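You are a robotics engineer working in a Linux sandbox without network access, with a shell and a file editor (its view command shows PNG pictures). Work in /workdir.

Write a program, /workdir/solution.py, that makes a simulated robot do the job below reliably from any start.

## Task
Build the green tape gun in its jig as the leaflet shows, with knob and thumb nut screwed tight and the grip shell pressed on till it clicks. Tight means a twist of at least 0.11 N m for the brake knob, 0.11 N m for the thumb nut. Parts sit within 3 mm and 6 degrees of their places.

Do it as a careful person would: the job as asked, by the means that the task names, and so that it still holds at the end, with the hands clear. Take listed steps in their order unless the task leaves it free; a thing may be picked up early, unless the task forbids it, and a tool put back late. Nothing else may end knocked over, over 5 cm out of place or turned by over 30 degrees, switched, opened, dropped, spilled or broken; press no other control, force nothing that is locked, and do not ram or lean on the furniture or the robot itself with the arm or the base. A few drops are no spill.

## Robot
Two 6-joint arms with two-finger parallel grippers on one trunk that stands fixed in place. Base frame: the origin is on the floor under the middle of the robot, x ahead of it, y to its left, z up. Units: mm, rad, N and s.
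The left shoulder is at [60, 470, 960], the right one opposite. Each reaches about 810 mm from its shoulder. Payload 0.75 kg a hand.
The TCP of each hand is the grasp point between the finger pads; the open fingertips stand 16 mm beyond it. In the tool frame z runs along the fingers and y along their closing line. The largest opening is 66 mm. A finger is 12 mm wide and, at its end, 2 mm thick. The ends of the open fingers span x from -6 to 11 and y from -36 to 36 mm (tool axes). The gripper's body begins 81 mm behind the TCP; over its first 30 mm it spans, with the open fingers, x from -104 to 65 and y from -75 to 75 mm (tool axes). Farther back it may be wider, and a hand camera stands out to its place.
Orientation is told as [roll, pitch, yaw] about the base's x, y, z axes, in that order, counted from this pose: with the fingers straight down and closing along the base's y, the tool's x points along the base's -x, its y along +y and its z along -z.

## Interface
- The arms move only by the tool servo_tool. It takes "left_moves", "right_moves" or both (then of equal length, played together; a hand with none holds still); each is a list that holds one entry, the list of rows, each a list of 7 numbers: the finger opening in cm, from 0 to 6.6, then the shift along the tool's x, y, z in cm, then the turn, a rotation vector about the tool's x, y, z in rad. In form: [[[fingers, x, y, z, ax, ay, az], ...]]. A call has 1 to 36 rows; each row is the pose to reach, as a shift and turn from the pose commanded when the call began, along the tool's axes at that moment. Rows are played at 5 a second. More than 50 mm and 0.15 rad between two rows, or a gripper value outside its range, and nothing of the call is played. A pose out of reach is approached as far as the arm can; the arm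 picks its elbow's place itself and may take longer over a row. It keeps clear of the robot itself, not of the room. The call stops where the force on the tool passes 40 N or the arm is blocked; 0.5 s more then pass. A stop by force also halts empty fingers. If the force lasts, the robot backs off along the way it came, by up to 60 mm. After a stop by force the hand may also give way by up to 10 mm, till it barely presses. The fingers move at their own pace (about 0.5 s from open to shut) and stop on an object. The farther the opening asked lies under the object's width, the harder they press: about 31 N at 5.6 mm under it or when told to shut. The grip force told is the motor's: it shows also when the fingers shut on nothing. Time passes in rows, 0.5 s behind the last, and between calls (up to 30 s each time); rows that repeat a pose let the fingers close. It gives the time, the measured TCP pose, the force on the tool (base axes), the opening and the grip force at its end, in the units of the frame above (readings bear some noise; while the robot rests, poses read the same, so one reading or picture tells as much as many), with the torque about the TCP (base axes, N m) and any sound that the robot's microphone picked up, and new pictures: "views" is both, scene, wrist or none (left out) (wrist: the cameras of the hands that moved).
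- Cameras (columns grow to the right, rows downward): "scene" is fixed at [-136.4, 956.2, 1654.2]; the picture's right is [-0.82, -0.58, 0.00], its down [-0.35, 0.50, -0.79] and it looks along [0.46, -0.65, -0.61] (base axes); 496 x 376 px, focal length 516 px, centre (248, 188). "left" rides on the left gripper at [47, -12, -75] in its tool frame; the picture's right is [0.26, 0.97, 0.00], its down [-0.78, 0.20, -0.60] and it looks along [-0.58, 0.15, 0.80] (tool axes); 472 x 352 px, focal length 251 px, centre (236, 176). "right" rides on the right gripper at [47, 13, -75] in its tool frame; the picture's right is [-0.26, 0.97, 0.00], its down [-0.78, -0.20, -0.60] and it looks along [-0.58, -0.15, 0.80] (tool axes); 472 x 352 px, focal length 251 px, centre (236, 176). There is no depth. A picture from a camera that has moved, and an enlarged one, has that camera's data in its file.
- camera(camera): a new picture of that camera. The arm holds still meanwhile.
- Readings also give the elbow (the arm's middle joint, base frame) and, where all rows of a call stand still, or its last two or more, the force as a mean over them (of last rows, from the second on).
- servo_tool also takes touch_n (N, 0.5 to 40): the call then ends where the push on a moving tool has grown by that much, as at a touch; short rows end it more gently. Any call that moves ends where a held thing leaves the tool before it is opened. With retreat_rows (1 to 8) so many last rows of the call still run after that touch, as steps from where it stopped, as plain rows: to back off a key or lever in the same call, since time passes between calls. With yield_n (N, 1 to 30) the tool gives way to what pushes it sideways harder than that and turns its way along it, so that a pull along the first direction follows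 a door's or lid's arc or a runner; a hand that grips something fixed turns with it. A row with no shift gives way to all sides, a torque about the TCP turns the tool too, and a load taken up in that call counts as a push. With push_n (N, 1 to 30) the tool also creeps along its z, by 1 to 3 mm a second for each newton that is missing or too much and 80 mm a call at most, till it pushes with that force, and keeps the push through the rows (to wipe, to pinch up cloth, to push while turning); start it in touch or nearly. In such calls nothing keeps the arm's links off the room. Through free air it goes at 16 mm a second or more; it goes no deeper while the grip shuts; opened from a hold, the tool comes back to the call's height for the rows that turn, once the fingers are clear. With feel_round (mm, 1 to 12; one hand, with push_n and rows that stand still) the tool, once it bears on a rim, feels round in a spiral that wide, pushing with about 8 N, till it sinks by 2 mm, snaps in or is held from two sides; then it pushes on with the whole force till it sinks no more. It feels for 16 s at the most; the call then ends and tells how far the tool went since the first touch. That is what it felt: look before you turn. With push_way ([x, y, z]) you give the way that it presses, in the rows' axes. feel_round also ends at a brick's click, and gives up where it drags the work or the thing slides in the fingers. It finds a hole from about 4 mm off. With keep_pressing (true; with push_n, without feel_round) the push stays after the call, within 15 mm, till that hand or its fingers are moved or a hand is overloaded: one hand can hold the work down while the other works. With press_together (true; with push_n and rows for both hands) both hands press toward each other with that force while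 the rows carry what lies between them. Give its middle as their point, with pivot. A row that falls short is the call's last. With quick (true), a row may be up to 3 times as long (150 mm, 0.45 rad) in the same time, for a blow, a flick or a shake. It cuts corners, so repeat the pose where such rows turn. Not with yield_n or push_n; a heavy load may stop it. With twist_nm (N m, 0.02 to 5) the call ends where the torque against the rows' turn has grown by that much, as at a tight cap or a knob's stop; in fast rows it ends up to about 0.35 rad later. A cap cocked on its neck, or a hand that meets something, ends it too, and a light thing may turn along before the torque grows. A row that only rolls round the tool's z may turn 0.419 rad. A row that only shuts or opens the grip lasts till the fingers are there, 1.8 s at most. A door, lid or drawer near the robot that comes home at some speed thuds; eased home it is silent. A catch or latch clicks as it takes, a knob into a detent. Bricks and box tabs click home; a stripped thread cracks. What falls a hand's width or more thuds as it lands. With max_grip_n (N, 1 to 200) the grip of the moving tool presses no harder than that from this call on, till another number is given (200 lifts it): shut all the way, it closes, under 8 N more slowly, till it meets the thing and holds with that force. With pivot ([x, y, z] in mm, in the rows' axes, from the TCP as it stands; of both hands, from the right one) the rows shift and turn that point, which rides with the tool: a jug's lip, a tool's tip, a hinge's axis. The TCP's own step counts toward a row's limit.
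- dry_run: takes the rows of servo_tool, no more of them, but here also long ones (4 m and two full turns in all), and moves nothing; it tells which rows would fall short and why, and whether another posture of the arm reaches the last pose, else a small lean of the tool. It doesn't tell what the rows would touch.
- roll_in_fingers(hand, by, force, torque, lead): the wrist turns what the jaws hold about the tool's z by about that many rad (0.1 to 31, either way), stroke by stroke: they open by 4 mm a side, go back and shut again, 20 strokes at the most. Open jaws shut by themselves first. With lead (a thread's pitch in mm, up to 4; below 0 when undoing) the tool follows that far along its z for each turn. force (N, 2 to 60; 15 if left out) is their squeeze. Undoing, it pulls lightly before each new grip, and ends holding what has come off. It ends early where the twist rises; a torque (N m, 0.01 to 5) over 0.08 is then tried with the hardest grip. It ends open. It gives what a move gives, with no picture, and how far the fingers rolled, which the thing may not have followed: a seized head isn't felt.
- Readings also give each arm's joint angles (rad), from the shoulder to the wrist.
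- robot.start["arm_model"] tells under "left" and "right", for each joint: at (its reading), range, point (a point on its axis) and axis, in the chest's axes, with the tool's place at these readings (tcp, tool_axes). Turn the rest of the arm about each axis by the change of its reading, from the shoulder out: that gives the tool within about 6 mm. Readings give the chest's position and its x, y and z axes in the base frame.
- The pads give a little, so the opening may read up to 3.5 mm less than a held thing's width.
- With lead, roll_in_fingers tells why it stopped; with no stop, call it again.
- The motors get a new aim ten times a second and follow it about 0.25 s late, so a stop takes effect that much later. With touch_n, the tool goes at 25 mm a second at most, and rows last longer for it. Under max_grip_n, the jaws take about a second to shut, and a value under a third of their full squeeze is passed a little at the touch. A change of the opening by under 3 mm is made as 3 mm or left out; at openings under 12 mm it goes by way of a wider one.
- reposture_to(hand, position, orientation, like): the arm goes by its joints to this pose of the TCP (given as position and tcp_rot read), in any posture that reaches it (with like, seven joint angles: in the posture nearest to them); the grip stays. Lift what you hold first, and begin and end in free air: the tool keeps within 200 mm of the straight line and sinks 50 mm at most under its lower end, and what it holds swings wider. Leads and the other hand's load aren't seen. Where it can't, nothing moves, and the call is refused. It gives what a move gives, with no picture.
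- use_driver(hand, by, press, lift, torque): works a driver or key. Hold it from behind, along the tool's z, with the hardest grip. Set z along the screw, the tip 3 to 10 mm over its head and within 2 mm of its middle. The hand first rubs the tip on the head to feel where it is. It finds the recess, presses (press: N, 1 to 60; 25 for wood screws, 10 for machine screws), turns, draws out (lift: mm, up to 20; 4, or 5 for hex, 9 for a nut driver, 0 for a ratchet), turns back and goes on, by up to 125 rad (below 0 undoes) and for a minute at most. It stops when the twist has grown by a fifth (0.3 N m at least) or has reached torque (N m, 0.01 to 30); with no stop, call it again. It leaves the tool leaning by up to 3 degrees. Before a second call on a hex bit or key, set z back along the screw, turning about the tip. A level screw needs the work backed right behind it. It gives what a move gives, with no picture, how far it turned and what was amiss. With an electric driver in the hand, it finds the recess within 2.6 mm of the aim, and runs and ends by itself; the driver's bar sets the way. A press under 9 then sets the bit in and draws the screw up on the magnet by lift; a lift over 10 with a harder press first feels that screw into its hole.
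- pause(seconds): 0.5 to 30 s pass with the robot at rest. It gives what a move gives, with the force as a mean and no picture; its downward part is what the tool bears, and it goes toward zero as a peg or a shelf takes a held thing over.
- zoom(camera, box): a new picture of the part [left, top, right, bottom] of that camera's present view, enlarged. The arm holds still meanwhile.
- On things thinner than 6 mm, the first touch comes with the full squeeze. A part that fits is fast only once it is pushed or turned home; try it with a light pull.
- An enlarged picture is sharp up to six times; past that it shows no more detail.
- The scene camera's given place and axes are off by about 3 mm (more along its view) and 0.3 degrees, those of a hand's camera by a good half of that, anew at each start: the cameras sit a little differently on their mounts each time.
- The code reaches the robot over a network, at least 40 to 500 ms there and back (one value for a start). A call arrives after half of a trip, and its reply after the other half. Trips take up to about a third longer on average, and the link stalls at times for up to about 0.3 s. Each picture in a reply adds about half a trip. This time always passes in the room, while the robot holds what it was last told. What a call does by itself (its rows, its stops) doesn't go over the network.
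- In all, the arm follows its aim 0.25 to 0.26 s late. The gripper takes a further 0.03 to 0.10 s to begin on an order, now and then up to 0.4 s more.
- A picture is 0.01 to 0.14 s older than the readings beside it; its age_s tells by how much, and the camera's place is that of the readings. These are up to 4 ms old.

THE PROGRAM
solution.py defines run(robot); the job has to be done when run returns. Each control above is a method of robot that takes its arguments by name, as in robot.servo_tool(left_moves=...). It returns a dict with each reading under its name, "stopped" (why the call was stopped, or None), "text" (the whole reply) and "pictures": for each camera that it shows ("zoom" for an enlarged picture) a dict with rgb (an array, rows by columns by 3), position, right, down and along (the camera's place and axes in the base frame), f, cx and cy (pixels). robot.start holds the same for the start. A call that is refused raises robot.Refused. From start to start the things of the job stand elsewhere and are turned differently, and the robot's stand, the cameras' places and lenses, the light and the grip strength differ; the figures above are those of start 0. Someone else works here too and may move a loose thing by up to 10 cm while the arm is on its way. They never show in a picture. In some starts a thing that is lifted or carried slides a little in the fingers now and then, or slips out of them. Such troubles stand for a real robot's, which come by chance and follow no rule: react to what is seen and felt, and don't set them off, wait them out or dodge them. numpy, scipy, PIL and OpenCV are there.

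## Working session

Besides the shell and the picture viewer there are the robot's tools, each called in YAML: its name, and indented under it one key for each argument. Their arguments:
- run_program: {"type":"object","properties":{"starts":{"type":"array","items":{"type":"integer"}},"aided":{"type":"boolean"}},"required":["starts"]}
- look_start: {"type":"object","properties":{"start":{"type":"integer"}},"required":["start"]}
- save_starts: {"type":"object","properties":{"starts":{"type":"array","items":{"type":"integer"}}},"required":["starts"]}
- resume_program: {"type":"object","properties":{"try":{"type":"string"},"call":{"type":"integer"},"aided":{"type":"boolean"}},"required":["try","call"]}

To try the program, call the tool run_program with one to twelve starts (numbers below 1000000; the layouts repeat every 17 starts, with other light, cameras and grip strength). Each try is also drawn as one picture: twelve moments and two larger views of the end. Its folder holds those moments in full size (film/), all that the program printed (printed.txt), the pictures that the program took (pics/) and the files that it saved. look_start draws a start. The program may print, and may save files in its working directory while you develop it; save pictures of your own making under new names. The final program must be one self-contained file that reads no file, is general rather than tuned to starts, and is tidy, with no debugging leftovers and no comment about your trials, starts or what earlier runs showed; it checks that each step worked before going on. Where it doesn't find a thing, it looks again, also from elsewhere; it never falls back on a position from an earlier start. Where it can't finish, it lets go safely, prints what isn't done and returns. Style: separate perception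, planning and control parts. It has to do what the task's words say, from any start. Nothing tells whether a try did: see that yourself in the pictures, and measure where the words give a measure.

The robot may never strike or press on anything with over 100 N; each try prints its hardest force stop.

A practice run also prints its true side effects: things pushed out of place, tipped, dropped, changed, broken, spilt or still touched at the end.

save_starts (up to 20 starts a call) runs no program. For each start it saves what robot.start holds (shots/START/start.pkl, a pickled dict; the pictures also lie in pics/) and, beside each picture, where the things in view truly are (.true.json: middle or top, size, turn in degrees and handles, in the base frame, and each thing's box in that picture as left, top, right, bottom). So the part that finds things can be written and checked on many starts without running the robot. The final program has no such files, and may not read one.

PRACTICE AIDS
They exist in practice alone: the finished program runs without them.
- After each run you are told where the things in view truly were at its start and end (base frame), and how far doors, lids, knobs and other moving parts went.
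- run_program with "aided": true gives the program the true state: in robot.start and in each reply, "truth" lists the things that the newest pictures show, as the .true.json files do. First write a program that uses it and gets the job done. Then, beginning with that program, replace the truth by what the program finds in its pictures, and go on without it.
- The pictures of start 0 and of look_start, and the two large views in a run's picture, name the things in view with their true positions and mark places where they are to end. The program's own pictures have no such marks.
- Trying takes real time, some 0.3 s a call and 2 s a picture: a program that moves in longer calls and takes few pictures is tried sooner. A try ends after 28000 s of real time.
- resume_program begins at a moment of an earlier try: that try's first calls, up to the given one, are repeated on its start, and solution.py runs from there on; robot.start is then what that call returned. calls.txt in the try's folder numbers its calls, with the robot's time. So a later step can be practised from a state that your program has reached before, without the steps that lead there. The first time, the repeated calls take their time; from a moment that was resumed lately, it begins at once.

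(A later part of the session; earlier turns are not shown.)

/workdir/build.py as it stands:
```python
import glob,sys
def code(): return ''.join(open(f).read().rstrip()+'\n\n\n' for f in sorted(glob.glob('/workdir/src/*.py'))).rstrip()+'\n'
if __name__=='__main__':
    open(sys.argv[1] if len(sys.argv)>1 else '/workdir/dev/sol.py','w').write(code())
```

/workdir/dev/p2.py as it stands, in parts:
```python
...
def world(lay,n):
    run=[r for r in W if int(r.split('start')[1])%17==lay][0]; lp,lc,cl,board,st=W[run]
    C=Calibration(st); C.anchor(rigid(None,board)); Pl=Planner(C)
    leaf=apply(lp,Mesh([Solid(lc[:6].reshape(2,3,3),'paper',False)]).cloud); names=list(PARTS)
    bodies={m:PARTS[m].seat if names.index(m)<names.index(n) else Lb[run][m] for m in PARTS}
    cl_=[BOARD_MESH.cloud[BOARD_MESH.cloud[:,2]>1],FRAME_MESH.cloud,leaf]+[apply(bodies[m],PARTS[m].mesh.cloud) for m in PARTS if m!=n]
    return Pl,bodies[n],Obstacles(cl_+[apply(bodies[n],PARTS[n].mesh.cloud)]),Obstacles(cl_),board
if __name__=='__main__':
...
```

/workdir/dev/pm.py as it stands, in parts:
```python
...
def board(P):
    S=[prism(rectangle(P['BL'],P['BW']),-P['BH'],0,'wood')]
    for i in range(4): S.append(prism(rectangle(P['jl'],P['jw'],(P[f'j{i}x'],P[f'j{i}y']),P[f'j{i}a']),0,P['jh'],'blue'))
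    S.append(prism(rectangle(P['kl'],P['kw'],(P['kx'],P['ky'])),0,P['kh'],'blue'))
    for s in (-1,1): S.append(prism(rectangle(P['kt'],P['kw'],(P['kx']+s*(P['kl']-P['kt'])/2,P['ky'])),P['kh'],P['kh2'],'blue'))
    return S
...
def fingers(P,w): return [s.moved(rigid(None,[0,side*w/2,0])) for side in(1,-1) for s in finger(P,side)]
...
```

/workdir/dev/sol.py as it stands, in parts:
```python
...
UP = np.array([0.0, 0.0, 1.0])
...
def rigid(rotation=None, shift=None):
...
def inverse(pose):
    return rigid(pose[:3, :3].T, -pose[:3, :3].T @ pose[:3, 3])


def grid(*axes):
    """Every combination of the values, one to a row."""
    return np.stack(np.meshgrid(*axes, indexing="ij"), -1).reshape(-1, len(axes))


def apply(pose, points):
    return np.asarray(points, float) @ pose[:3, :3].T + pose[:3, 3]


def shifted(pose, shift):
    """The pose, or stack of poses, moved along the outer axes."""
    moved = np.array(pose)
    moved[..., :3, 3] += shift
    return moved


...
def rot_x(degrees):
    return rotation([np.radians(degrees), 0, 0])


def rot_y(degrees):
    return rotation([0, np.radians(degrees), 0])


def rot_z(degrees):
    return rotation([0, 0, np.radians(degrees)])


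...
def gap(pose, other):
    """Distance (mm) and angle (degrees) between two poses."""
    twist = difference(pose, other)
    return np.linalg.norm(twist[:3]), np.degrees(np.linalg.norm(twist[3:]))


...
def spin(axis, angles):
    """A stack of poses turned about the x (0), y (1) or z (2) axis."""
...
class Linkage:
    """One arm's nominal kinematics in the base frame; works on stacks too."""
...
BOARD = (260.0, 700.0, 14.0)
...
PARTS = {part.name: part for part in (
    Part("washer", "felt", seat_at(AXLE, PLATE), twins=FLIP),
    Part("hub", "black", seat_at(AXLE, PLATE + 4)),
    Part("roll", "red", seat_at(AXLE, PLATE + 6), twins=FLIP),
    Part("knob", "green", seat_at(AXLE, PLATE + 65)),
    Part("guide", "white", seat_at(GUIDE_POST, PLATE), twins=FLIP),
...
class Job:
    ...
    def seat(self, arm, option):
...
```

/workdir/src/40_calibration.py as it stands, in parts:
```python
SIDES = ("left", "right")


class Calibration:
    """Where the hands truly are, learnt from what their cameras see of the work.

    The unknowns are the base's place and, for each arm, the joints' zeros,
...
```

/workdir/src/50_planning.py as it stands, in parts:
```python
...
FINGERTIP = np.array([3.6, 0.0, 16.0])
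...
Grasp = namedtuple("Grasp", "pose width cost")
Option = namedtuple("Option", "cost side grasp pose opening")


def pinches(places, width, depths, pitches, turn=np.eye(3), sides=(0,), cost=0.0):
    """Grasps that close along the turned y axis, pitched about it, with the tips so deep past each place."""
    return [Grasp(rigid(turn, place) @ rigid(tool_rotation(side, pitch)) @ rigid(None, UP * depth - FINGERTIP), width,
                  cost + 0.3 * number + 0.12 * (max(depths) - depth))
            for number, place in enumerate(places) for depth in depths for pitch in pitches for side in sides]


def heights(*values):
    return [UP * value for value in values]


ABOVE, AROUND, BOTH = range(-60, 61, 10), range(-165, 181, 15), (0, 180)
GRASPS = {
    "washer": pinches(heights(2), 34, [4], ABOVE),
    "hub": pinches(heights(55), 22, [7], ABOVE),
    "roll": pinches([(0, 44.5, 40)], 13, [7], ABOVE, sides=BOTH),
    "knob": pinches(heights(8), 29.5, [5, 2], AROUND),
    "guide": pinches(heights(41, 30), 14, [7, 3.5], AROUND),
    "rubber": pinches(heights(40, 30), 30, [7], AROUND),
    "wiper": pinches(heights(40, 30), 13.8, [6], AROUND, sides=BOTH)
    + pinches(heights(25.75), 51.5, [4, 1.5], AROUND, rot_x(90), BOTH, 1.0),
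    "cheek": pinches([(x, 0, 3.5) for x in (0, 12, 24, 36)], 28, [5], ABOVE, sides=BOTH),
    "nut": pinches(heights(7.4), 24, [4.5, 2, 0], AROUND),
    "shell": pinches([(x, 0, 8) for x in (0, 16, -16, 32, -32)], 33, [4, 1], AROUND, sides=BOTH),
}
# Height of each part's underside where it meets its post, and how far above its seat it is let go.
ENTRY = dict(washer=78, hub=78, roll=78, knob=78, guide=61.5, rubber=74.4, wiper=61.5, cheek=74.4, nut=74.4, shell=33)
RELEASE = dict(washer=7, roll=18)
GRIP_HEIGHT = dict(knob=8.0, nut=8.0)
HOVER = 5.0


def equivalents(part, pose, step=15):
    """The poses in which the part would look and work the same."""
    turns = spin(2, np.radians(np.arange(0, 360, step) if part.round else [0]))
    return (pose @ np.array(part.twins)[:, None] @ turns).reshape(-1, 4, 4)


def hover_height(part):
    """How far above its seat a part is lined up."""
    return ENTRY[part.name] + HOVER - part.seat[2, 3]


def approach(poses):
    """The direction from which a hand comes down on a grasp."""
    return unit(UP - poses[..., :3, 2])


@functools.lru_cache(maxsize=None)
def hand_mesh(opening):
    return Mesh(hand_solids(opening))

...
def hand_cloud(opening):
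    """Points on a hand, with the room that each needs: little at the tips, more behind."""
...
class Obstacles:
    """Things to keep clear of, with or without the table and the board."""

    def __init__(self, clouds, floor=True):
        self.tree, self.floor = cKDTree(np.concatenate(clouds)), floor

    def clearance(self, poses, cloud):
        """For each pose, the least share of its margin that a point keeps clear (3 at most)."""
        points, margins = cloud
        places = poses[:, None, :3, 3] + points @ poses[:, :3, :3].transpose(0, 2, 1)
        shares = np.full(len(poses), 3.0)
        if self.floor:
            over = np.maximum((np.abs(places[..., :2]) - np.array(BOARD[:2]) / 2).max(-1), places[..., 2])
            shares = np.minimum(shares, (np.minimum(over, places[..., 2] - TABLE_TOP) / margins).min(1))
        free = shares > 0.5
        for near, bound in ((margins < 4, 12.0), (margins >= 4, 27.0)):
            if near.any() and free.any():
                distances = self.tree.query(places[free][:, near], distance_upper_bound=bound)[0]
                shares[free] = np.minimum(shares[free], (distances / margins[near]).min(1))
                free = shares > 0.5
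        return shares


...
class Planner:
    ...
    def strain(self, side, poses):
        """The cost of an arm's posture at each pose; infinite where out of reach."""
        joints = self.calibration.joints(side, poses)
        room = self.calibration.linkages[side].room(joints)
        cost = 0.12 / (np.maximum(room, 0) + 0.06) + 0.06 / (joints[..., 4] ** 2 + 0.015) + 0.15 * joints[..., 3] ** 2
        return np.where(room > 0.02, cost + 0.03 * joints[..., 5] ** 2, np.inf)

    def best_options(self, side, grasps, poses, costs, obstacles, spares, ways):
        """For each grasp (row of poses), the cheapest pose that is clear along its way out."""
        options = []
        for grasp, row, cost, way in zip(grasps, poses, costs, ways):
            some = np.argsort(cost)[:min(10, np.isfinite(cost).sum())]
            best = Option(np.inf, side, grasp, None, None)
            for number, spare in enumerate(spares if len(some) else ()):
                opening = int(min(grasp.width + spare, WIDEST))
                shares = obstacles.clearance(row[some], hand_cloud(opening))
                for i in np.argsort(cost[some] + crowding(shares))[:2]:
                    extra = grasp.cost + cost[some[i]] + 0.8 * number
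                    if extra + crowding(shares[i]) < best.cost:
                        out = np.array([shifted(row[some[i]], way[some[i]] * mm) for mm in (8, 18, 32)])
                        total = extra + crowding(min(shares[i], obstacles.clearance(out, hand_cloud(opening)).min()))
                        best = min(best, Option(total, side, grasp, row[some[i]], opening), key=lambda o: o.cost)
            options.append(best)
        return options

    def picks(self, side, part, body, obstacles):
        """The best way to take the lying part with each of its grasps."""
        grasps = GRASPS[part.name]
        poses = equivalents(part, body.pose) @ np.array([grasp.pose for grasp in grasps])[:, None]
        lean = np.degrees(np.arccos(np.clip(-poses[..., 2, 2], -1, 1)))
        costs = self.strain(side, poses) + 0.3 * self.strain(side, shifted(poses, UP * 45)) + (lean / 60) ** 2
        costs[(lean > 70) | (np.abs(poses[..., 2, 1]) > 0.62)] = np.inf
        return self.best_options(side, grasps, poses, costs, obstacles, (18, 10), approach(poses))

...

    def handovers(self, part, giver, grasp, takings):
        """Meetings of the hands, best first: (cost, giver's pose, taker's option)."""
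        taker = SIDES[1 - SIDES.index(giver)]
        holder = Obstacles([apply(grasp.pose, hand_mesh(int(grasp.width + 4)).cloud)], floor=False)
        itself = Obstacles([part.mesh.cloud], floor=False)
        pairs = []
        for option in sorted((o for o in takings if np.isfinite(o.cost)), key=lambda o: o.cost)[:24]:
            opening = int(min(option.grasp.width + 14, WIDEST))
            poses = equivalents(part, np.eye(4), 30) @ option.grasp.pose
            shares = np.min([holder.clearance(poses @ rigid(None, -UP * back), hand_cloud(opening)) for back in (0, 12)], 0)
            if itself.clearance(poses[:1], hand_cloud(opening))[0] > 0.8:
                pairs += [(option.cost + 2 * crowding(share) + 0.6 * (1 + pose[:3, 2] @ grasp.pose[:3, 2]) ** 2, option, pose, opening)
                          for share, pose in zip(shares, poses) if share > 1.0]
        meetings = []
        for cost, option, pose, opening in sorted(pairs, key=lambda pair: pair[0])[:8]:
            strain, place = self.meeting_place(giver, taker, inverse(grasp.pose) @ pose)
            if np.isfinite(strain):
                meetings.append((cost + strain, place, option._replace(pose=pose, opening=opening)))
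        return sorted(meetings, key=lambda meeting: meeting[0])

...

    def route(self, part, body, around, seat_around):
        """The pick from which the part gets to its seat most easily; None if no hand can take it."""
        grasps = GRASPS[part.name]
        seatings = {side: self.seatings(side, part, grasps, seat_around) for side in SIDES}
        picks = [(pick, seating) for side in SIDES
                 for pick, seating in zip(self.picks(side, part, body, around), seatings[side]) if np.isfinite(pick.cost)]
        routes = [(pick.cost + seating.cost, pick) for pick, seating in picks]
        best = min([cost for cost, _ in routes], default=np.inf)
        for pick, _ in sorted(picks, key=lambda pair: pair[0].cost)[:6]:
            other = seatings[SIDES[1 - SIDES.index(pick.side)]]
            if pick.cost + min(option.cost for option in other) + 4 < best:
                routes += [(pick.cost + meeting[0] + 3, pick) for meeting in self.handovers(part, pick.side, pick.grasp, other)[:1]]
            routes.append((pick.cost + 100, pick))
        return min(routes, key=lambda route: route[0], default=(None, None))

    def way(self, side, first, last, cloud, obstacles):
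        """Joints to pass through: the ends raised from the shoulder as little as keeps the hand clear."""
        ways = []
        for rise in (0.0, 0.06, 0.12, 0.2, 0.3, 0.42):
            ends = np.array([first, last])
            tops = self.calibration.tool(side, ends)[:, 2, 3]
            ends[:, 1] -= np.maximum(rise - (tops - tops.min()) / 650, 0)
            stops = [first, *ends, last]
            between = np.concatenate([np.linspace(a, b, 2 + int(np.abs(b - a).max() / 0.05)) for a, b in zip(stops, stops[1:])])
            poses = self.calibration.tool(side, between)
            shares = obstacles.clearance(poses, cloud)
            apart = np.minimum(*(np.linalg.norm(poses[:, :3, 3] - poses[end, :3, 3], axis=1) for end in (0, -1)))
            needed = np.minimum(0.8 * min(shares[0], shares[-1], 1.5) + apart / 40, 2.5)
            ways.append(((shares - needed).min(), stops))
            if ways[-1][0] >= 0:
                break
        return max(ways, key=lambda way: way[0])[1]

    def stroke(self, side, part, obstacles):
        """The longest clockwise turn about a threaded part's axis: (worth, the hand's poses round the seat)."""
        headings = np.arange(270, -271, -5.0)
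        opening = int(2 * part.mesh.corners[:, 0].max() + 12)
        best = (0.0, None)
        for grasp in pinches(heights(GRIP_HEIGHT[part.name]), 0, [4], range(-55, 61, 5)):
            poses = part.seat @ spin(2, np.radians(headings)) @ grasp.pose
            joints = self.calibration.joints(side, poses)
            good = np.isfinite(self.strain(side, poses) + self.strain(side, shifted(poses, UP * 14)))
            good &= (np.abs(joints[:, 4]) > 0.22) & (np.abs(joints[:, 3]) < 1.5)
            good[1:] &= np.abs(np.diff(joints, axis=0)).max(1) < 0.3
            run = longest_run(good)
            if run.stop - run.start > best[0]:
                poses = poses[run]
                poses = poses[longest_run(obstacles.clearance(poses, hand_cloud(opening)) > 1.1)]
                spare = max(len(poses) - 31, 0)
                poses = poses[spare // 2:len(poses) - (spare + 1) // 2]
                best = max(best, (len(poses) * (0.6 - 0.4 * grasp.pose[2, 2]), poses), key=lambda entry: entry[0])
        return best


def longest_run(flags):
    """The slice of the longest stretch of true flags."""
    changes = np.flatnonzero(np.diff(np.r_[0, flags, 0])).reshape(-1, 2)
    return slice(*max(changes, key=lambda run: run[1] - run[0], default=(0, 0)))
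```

```bash
cd /workdir && git init -q 2>/dev/null; cp -r src dev/src_bak1; python3 - <<'EOF'
import re
p='src/50_planning.py'; s=open(p).read()
a=s.index('ABOVE, AROUND, BOTH'); b=s.index('def equivalents')
s=s[:a]+'''ABOVE, AROUND, BOTH = range(-60, 61, 10), range(-165, 181, 15), (0, 180)
GRASPS = {
    "washer": pinches(heights(2), 34, [4], ABOVE),
    "hub": pinches(heights(55), 22, [7], ABOVE),
    "roll": pinches([(0, 44.5, 40)], 13, [7], ABOVE, sides=BOTH),
    "knob": pinches(heights(8), 29.5, [5, 2], AROUND),
    "guide": pinches(heights(41, 30), 14, [7, 3.5], AROUND),
    "rubber": pinches(heights(40, 30), 30, [7], AROUND),
    "wiper": pinches(heights(40, 30), 13.8, [6], AROUND, sides=BOTH)
    + pinches(heights(25.75), 51.5, [4, 1.5], AROUND, rot_x(90), BOTH, 1.0),
    "cheek": pinches([(x, 0, 3.5) for x in (0, 12, 24, 36)], 28, [5], ABOVE, sides=BOTH),
    "nut": pinches(heights(7.4), 24, [4.5, 2, 0], AROUND),
    "shell": pinches([(x, 0, 8) for x in (0, 16, -16, 32, -32, 44, -44)], 33, [4], range(-70, 71, 10), sides=BOTH),
}
# For parts that lie awkwardly.
SPARE_GRASPS = {
    "washer": pinches(heights(2), 34, [2, 1], ABOVE, cost=1.0) + pinches([(0, 0, 2)], 4, [-7], [0], rot_x(90), BOTH, 1.0),
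    "hub": pinches([(0, 33.5, 42)], 3, [6], ABOVE, sides=BOTH, cost=1.0),
    "roll": pinches(heights(24), 48, [-34], [0], rot_x(90), BOTH, 1.0),
    "knob": pinches(heights(8), 16, [-2], [0], rot_x(90), BOTH, 1.0),
    "guide": pinches(heights(46, 35), 14, [4, 1.5], AROUND, cost=1.0)
    + pinches(heights(25.75), 51.5, [3], [0], rot_x(90), BOTH, 1.0),
    "rubber": pinches(heights(45, 35), 30, [3], AROUND, cost=1.0)
    + pinches(heights(25.75), 51.5, [3], [0], rot_x(90), BOTH, 1.0),
    "wiper": pinches([(0, 4.5, z) for z in (25.75, 40, 11.5)], 13.8, [1.5], ABOVE, rot_z(90) @ rot_y(90), BOTH, 1.5),
    "cheek": pinches([(x, 0, 3.5) for x in (0, 24, 42)], 28, [2.5], ABOVE, sides=BOTH, cost=1.0)
    + pinches([(x, -8, 3.5) for x in (0, 24, -24)], 7, [6], ABOVE, rot_x(90), BOTH, 1.0),
    "nut": pinches(heights(6), 12, [-1], [0], rot_x(90), BOTH, 1.0),
    "shell": pinches([(x, 0, 8) for x in (0, 28, -28)], 33, [4, 1], AROUND, sides=BOTH, cost=1.0)
    + pinches([(x, 0, 7.1) for x in (0, 28, -28)], 14.2, [0], AROUND, rot_x(90), BOTH, 1.0),
}
# A light part that is pinched askew swings into line with the fingers.
SQUARE = np.eye(4)[None]
ASKEW = np.array([rigid(None, FINGERTIP) @ rigid(rot_x(tilt) @ rot_z(roll)) @ rigid(None, -FINGERTIP)
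                  for tilt, roll in grid([-22, -11, 0, 11, 22], [-26, -13, 0, 13, 26])])
# Height of each part's underside where it meets its post, and how far above its seat it is let go.
ENTRY = dict(washer=78, hub=78, roll=78, knob=78, guide=61.5, rubber=74.4, wiper=61.5, cheek=74.4, nut=74.4, shell=33)
RELEASE = dict(washer=7, roll=18, knob=6, nut=6)
THREADED = ("knob", "nut")
HOVER = 5.0


'''+s[b:]
a=s.index('    def picks(self'); b=s.index('    def handovers')
s=s[:a]+'''    def effort(self, side, poses, rise):
        """The cost of coming down to each pose from so much higher up."""
        lean = np.degrees(np.arccos(np.clip(-poses[..., 2, 2], -1, 1)))
        costs = self.strain(side, poses) + 0.5 * self.strain(side, shifted(poses, UP * rise)) + (lean / 65) ** 2
        return np.where((lean > 72) | (np.abs(poses[..., 2, 1]) > 0.62), np.inf, costs)

    def picks(self, side, part, grasps, pose, obstacles, skews=SQUARE):
        """The best way to take the lying part with each of the grasps."""
        poses = equivalents(part, pose, 15 if len(skews) == 1 else 30) @ poses_of(grasps)[:, None]
        poses = (poses[:, :, None] @ skews).reshape(len(grasps), -1, 4, 4)
        askew = np.resize([gap(skew, SQUARE[0])[1] / 5 for skew in skews], poses.shape[1])
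        return self.best_options(side, grasps, poses, self.effort(side, poses, 40) + askew, obstacles, (18, 10, 26))

    def seatings(self, side, part, grasps, obstacles):
        """The best way to put the part on its seat with each of the grasps."""
        release = RELEASE.get(part.name, 0)
        poses = shifted(equivalents(part, part.seat, 10), UP * release) @ poses_of(grasps)[:, None]
        costs = 1.5 * self.effort(side, poses, hover_height(part) + 6 - release)
        return self.best_options(side, grasps, poses, costs, obstacles, (9,))

    def set_downs(self, side, part, grasps, obstacles, seatings):
        """For each grasp, the best way to stand the part where a hand can take it straight to its seat."""
        places = np.array([rigid(rot_z(yaw), [x, y, 0.5]) for x, y, yaw in
                           grid(np.arange(-105, 50, 25), np.arange(-260, 261, 30), [0] if part.round else range(0, 360, 30))])
        points = part.mesh.cloud[::10]
        places = places[[np.abs(apply(place, points)[:, 0]).max() < BOARD[0] / 2 - 5 for place in places]]
        places = places[obstacles.clearance(places, (points, np.full(len(points), 9.0)), floor=False) > 2.2]
        rests = np.array([equivalents(part, place, 20) for place in places])
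        onward = [option.cost + self.effort(option.side, rests @ option.grasp.pose, 40).min(1)
                  for option in sorted(seatings, key=cost_of)[:12]]
        own = self.effort(side, rests[:, None] @ poses_of(grasps[::1 + len(grasps) // 12])[:, None], 40).min((1, 2))
        chosen = []
        for number in np.argsort(np.min(onward, 0) + own)[:16]:
            costs = [option.cost + self.picks(option.side, part, [option.grasp], places[number], obstacles)[0].cost
                     for option in sorted(seatings, key=cost_of)[:12]]
            chosen.append((number, min(costs)))
        numbers, costs = map(list, zip(*chosen))
        poses = rests[numbers].reshape(-1, 4, 4) @ poses_of(grasps)[:, None]
        costs = self.effort(side, poses, 40) + np.repeat(costs, rests.shape[1])
        return self.best_options(side, grasps, poses, costs, obstacles, (12,))

'''+s[b:]
s=s.replace('''    def best_options(self, side, grasps, poses, costs, obstacles, spares, ways):''','''    def best_options(self, side, grasps, poses, costs, obstacles, spares):''')
s=s.replace("for grasp, row, cost, way in zip(grasps, poses, costs, ways):","for grasp, row, cost, way in zip(grasps, poses, costs, approach(poses)):")
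s=s.replace("key=lambda o: o.cost","key=cost_of")
s=s.replace('''def equivalents(''','''def poses_of(grasps):
    return np.array([grasp.pose for grasp in grasps])


def cost_of(option):
    return option.cost


def equivalents(''')
s=s.replace('''    """Things to keep clear of, with or without the table and the board."""

    def __init__(self, clouds, floor=True):
        self.tree, self.floor = cKDTree(np.concatenate(clouds)), floor

    def clearance(self, poses, cloud):''','''    """Things to keep clear of, besides the floor that the table and the board make."""

    def __init__(self, clouds):
        self.tree = cKDTree(np.concatenate(clouds))

    def clearance(self, poses, cloud, floor=True):''').replace("if self.floor:","if floor:")
s=s.replace(".cloud)], floor=False)",".cloud)])").replace("Obstacles([part.mesh.cloud], floor=False)","Obstacles([part.mesh.cloud])")
s=s.replace("hand_cloud(opening)) for back in (0, 12)]","hand_cloud(opening), False) for back in (0, 12)]").replace("itself.clearance(poses[:1], hand_cloud(opening))","itself.clearance(poses[:1], hand_cloud(opening), False)")
a=s.index('    def route(self'); b=s.index('    def way(self')
s=s[:a]+'''    def route(self, part, pose, around, seat_around, shunned):
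        """The pick from which the part gets to its seat most easily; None if no hand can take it."""
        usual, every = GRASPS[part.name], GRASPS[part.name] + SPARE_GRASPS[part.name]
        routes = []
        for grasps, skews in ((usual, SQUARE), (every, SQUARE), (every, ASKEW)):
            seatings = {side: self.seatings(side, part, grasps, seat_around) for side in SIDES}
            picks = [(pick.cost + shunned(pick), pick, seating) for side in SIDES for pick, seating
                     in zip(self.picks(side, part, grasps, pose, around, skews), seatings[side]) if np.isfinite(pick.cost)]
            routes += [(cost + min(seating.cost, 30 + 10 * (not stands_in(part, pick.grasp))), pick)
                       for cost, pick, seating in picks]
            for cost, pick, _ in sorted(picks, key=lambda entry: entry[0])[:8]:
                takings = seatings[opposite(pick.side)]
                if cost + min(takings, key=cost_of).cost + 4 < min(route[0] for route in routes):
                    routes += [(cost + meeting.cost + 3, pick) for meeting in self.handovers(part, pick.side, pick.grasp, takings)]
            if routes and min(route[0] for route in routes) < (30 if grasps is usual else 60):
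                break
        return min(routes, key=lambda route: route[0], default=(None, None))[1]

    def next_move(self, side, part, grasp, obstacles):
        """What to do with a held part: ("seat", "hand over" or "set down", how); None if nothing helps."""
        seating = self.seatings(side, part, [grasp], obstacles)[0]
        if np.isfinite(seating.cost):
            return "seat", seating
        other, every = opposite(side), GRASPS[part.name] + SPARE_GRASPS[part.name]
        seatings = {hand: self.seatings(hand, part, every, obstacles) for hand in SIDES}
        meetings = self.handovers(part, side, grasp, seatings[other])
        if meetings:
            return "hand over", meetings[0]
        onward = seatings[side] + seatings[other]
        setting = self.set_downs(side, part, [grasp], obstacles, onward)[0]
        if np.isfinite(setting.cost):
            return "set down", setting
        meetings = self.handovers(part, side, grasp, self.set_downs(other, part, every, obstacles, onward))
        return ("hand over", meetings[0]) if meetings else None

'''+s[b:]
s=s.replace("Meetings of the hands, best first: (cost, giver's pose, taker's option).","Meetings of the hands in which the other one gets one of the takings' grasps, best first.")
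s=s.replace("taker = SIDES[1 - SIDES.index(giver)]","taker = opposite(giver)")
s=s.replace("meetings.append((cost + strain, place, option._replace(pose=pose, opening=opening)))","meetings.append(Meeting(cost + strain, place, option._replace(pose=pose, opening=opening)))")
s=s.replace("return sorted(meetings, key=lambda meeting: meeting[0])","return sorted(meetings, key=cost_of)")
s=s.replace('''Option = namedtuple("Option", "cost side grasp pose opening")
''','''Option = namedtuple("Option", "cost side grasp pose opening")
Meeting = namedtuple("Meeting", "cost place taking")
''')
s=s.replace('''def hover_height(''','''def stands_in(part, grasp):
    """Whether the hand is above the part when that is upright."""
    return min((twin @ grasp.pose)[2, 2] for twin in part.twins) < -0.45


def hover_height(''')
a=s.index('    def stroke(self'); b=s.index('def longest_run')
s=s[:a]+'''    def strokes(self, side, part, obstacles, bend):
        """Clockwise turns about a threaded part with the elbow bent so much: the hand's poses, 5 degrees apart."""
        cloud = hand_cloud(int(GRASPS[part.name][0].width + 12))
        for grasp in pinches(heights(8), 0, [4], range(-60, 61, 5)):
            poses = part.seat @ spin(2, np.radians(np.arange(270, -271, -5))) @ grasp.pose
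            joints = self.calibration.joints(side, poses)
            good = np.isfinite(self.strain(side, poses) + self.strain(side, shifted(poses, UP * 20)))
            good &= (joints[:, 2] > Linkage.CRANK + bend) & (np.abs(joints[:, 4]) > 0.22) & (np.abs(joints[:, 3]) < 1.5)
            good[1:] &= np.abs(np.diff(joints, axis=0)).max(1) < 0.3
            poses = poses[longest_run(good)]
            poses = poses[longest_run(obstacles.clearance(poses, cloud) > 1.1)] if len(poses) else poses
            spare = max(len(poses) - 29, 0)
            if len(poses):
                yield poses[spare // 2:len(poses) - (spare + 1) // 2]

    def stroke(self, part, obstacles):
        """The hand and the poses that turn a threaded part best, with a well bent elbow if that can be."""
        for bend, least in ((0.6, 14), (0.45, 11), (0.25, 4)):
            strokes = [(side, poses) for side in SIDES for poses in self.strokes(side, part, obstacles, bend) if len(poses) >= least]
            if strokes:
                return max(strokes, key=lambda stroke: len(stroke[1]) * (0.6 - 0.4 * stroke[1][0, 2, 2]))
        return None, None

    def press(self, place, obstacles):
        """The best way to put the shut fingertips on a place."""
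        options = []
        for side in SIDES:
            grasps = pinches([place], 0, [0], range(-55, 56, 5))
            poses = rigid(None, place) @ spin(2, np.radians(np.arange(0, 360, 10))) @ rigid(None, -place) @ poses_of(grasps)[:, None]
            costs = self.effort(side, poses, 20) - 4 * poses[..., 2, 2]
            options += self.best_options(side, grasps, shifted(poses, UP * 8), costs, obstacles, (0,))
        return min(options, key=cost_of)


'''+s[b:]
open(p,'w').write(s)

p='src/40_calibration.py'; s=open(p).read()
s=s.replace('''SIDES = ("left", "right")
''','''SIDES = ("left", "right")


def opposite(side):
    return SIDES[1 - SIDES.index(side)]
''')
open(p,'w').write(s)
EOF
python3 build.py; cat > dev/p4.py <<'EOF'
from p2 import *
import sys
lays=[int(a) for a in sys.argv[1].split(',')] if len(sys.argv)>1 and sys.argv[1]!='all' else sorted({int(r.split('start')[1])%17 for r in W})
names=sys.argv[2].split(',') if len(sys.argv)>2 else list(PARTS)
for lay in lays:
    out=[]
    for n in names:
        t=time.process_time(); Pl,pose,o,so,board=world(lay,n); part=PARTS[n]; steps=[]
        for _ in range(3):
            pick=Pl.route(part,pose,o,so,lambda p:0)
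            if pick is None: steps.append('NOPICK'); break
            sk=min(gap(e@pick.grasp.pose,pick.pose)[1] for e in equivalents(part,pose))
            steps.append(pick.side[0].upper()+('*' if pick.grasp.cost>=1 and not any(pick.grasp is g for g in GRASPS[n]) else '')+(f'~{sk:.0f}' if sk>2 else '')); side,g=pick.side,pick.grasp
            for _ in range(3):
                mv=Pl.next_move(side,part,g,so)
                if mv is None: steps.append('STUCK'); break
                steps.append({'seat':'s','hand over':'h','set down':'d'}[mv[0]])
                if mv[0]!='hand over': break
                side,g=mv[1].taking.side,mv[1].taking.grasp
            if mv is None or mv[0]!='set down':
                if mv and mv[0]=='seat': steps.append(f'{Pl.calibration.joints(side,mv[1].pose)[2]-.2:.1f}')
                break
            pose=mv[1].pose@inverse(g.pose); o=Obstacles([so.tree.data,apply(pose,part.mesh.cloud)])
        out.append(f"{n[:3]}:{''.join(steps)}({time.process_time()-t:.0f})")
    print(lay,' '.join(out),flush=True)
EOF
cd dev && (OMP_NUM_THREADS=1 python3 p4.py 0,1,2,3,4,5,7 > /tmp/a.txt 2>&1 & OMP_NUM_THREADS=1 python3 p4.py 9,10,12,14,15,16,6 > /tmp/b.txt 2>&1; wait); cat /tmp/a.txt /tmp/b.txt
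```

```text
0 was:Ls0.9(1) hub:Ls0.9(2) rol:Ls0.9(3) kno:Ls1.0(2) gui:NOPICK(11) rub:Ls1.4(4) wip:R*hs1.1(4) che:Rhs0.8(9) nut:Rs0.6(3) she:Rs0.5(1)
1 was:Ls0.7(1) hub:Ls0.7(2) rol:Ls0.4(1) kno:Ls0.3(1) gui:Rs0.9(9) rub:Rs0.6(4) wip:Rhs1.2(4) che:Rhs0.8(6) nut:Rhs0.6(7) she:NOPICK(2)
2 was:Ls0.8(1) hub:Ls0.7(2) rol:Ls0.6(3) kno:Ls0.5(2) gui:Rs0.5(8) rub:Rs0.5(4) wip:Rhs1.7(3) che:Rhs0.9(6) nut:Ls0.8(6) she:R*s0.4(2)
3 was:Ls0.8(1) hub:Ls0.7(2) rol:Ls0.6(3) kno:Ls0.5(2) gui:Rs0.5(7) rub:Rs0.5(5) wip:Rhs1.7(2) che:R*hs0.9(7) nut:Ls0.8(5) she:Rs0.3(1)
4 was:Ls0.7(1) hub:Ls0.7(2) rol:Ls0.4(3) kno:RdLs0.3(10) gui:Rs0.9(8) rub:Rs0.6(4) wip:Rhs1.2(4) che:Rhs0.8(6) nut:Rs0.4(3) she:RdRs0.5(6)
5 was:Ls0.7(1) hub:Ls0.9(1) rol:Ls0.9(2) kno:Ls0.8(2) gui:Rs0.7(7) rub:Rhs1.1(4) wip:Rhs1.2(4) che:Rhs1.1(8) nut:Ls0.6(3) she:NOPICK(2)
7 was:Ls0.7(1) hub:Ls0.7(2) rol:Ls0.4(2) kno:Ls0.4(1) gui:Rs0.9(6) rub:Rs0.6(3) wip:Rhs1.2(4) che:Rhs0.8(6) nut:Rs0.4(2) she:R*hhs0.6(8)
9 was:Ls0.7(2) hub:Ls0.7(1) rol:Ls0.4(2) kno:Ls0.3(2) gui:Rs0.9(8) rub:Rs0.6(4) wip:Rhs1.2(2) che:Rhs0.8(7) nut:Rs0.9(4) she:Rs0.5(1)
10 was:Ls0.7(1) hub:Ls0.6(2) rol:Ls0.8(3) kno:Ls0.4(2) gui:Rs0.8(3) rub:Rhs0.8(6) wip:R*hs1.0(2) che:Rhs1.0(8) nut:Rs0.7(3) she:RdRs0.5(5)
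12 was:Ls0.7(1) hub:Ls0.7(2) rol:Ls0.4(2) kno:Ls0.3(1) gui:Rs0.4(8) rub:Rs0.6(4) wip:Rhs1.2(3) che:Rhs0.8(6) nut:Lhs0.4(7) she:Rs0.4(1)
14 was:Ls0.7(1) hub:Ls0.6(2) rol:Ls0.8(3) kno:Ls0.9(1) gui:Rs0.8(8) rub:Ls1.5(5) wip:Rhs1.0(2) che:Rhs1.0(8) nut:Rs0.7(2) she:R*~26STUCK(3)
15 was:Ls0.7(1) hub:Ls0.7(2) rol:Ls0.4(2) kno:Ls0.3(1) gui:Rhs0.7(7) rub:Rs0.6(4) wip:Rhs0.9(2) che:Rhs0.8(6) nut:Rs0.4(5) she:Rs0.4(1)
16 was:Ls0.7(1) hub:Ls0.7(2) rol:Ls0.8(1) kno:Ls0.8(1) gui:Rs0.9(6) rub:Rs0.7(1) wip:Rhs1.2(2) che:Rhs0.8(5) nut:Rs0.4(3) she:Rs0.5(2)
6 was:Ls0.7(1) hub:Ls0.7(2) rol:Ls0.4(2) kno:Ls0.3(1) gui:Rs0.4(7) rub:Rs0.6(4) wip:Rhs1.2(3) che:Rhs0.8(6) nut:Rs0.4(2) she:R*s0.3(1)
```

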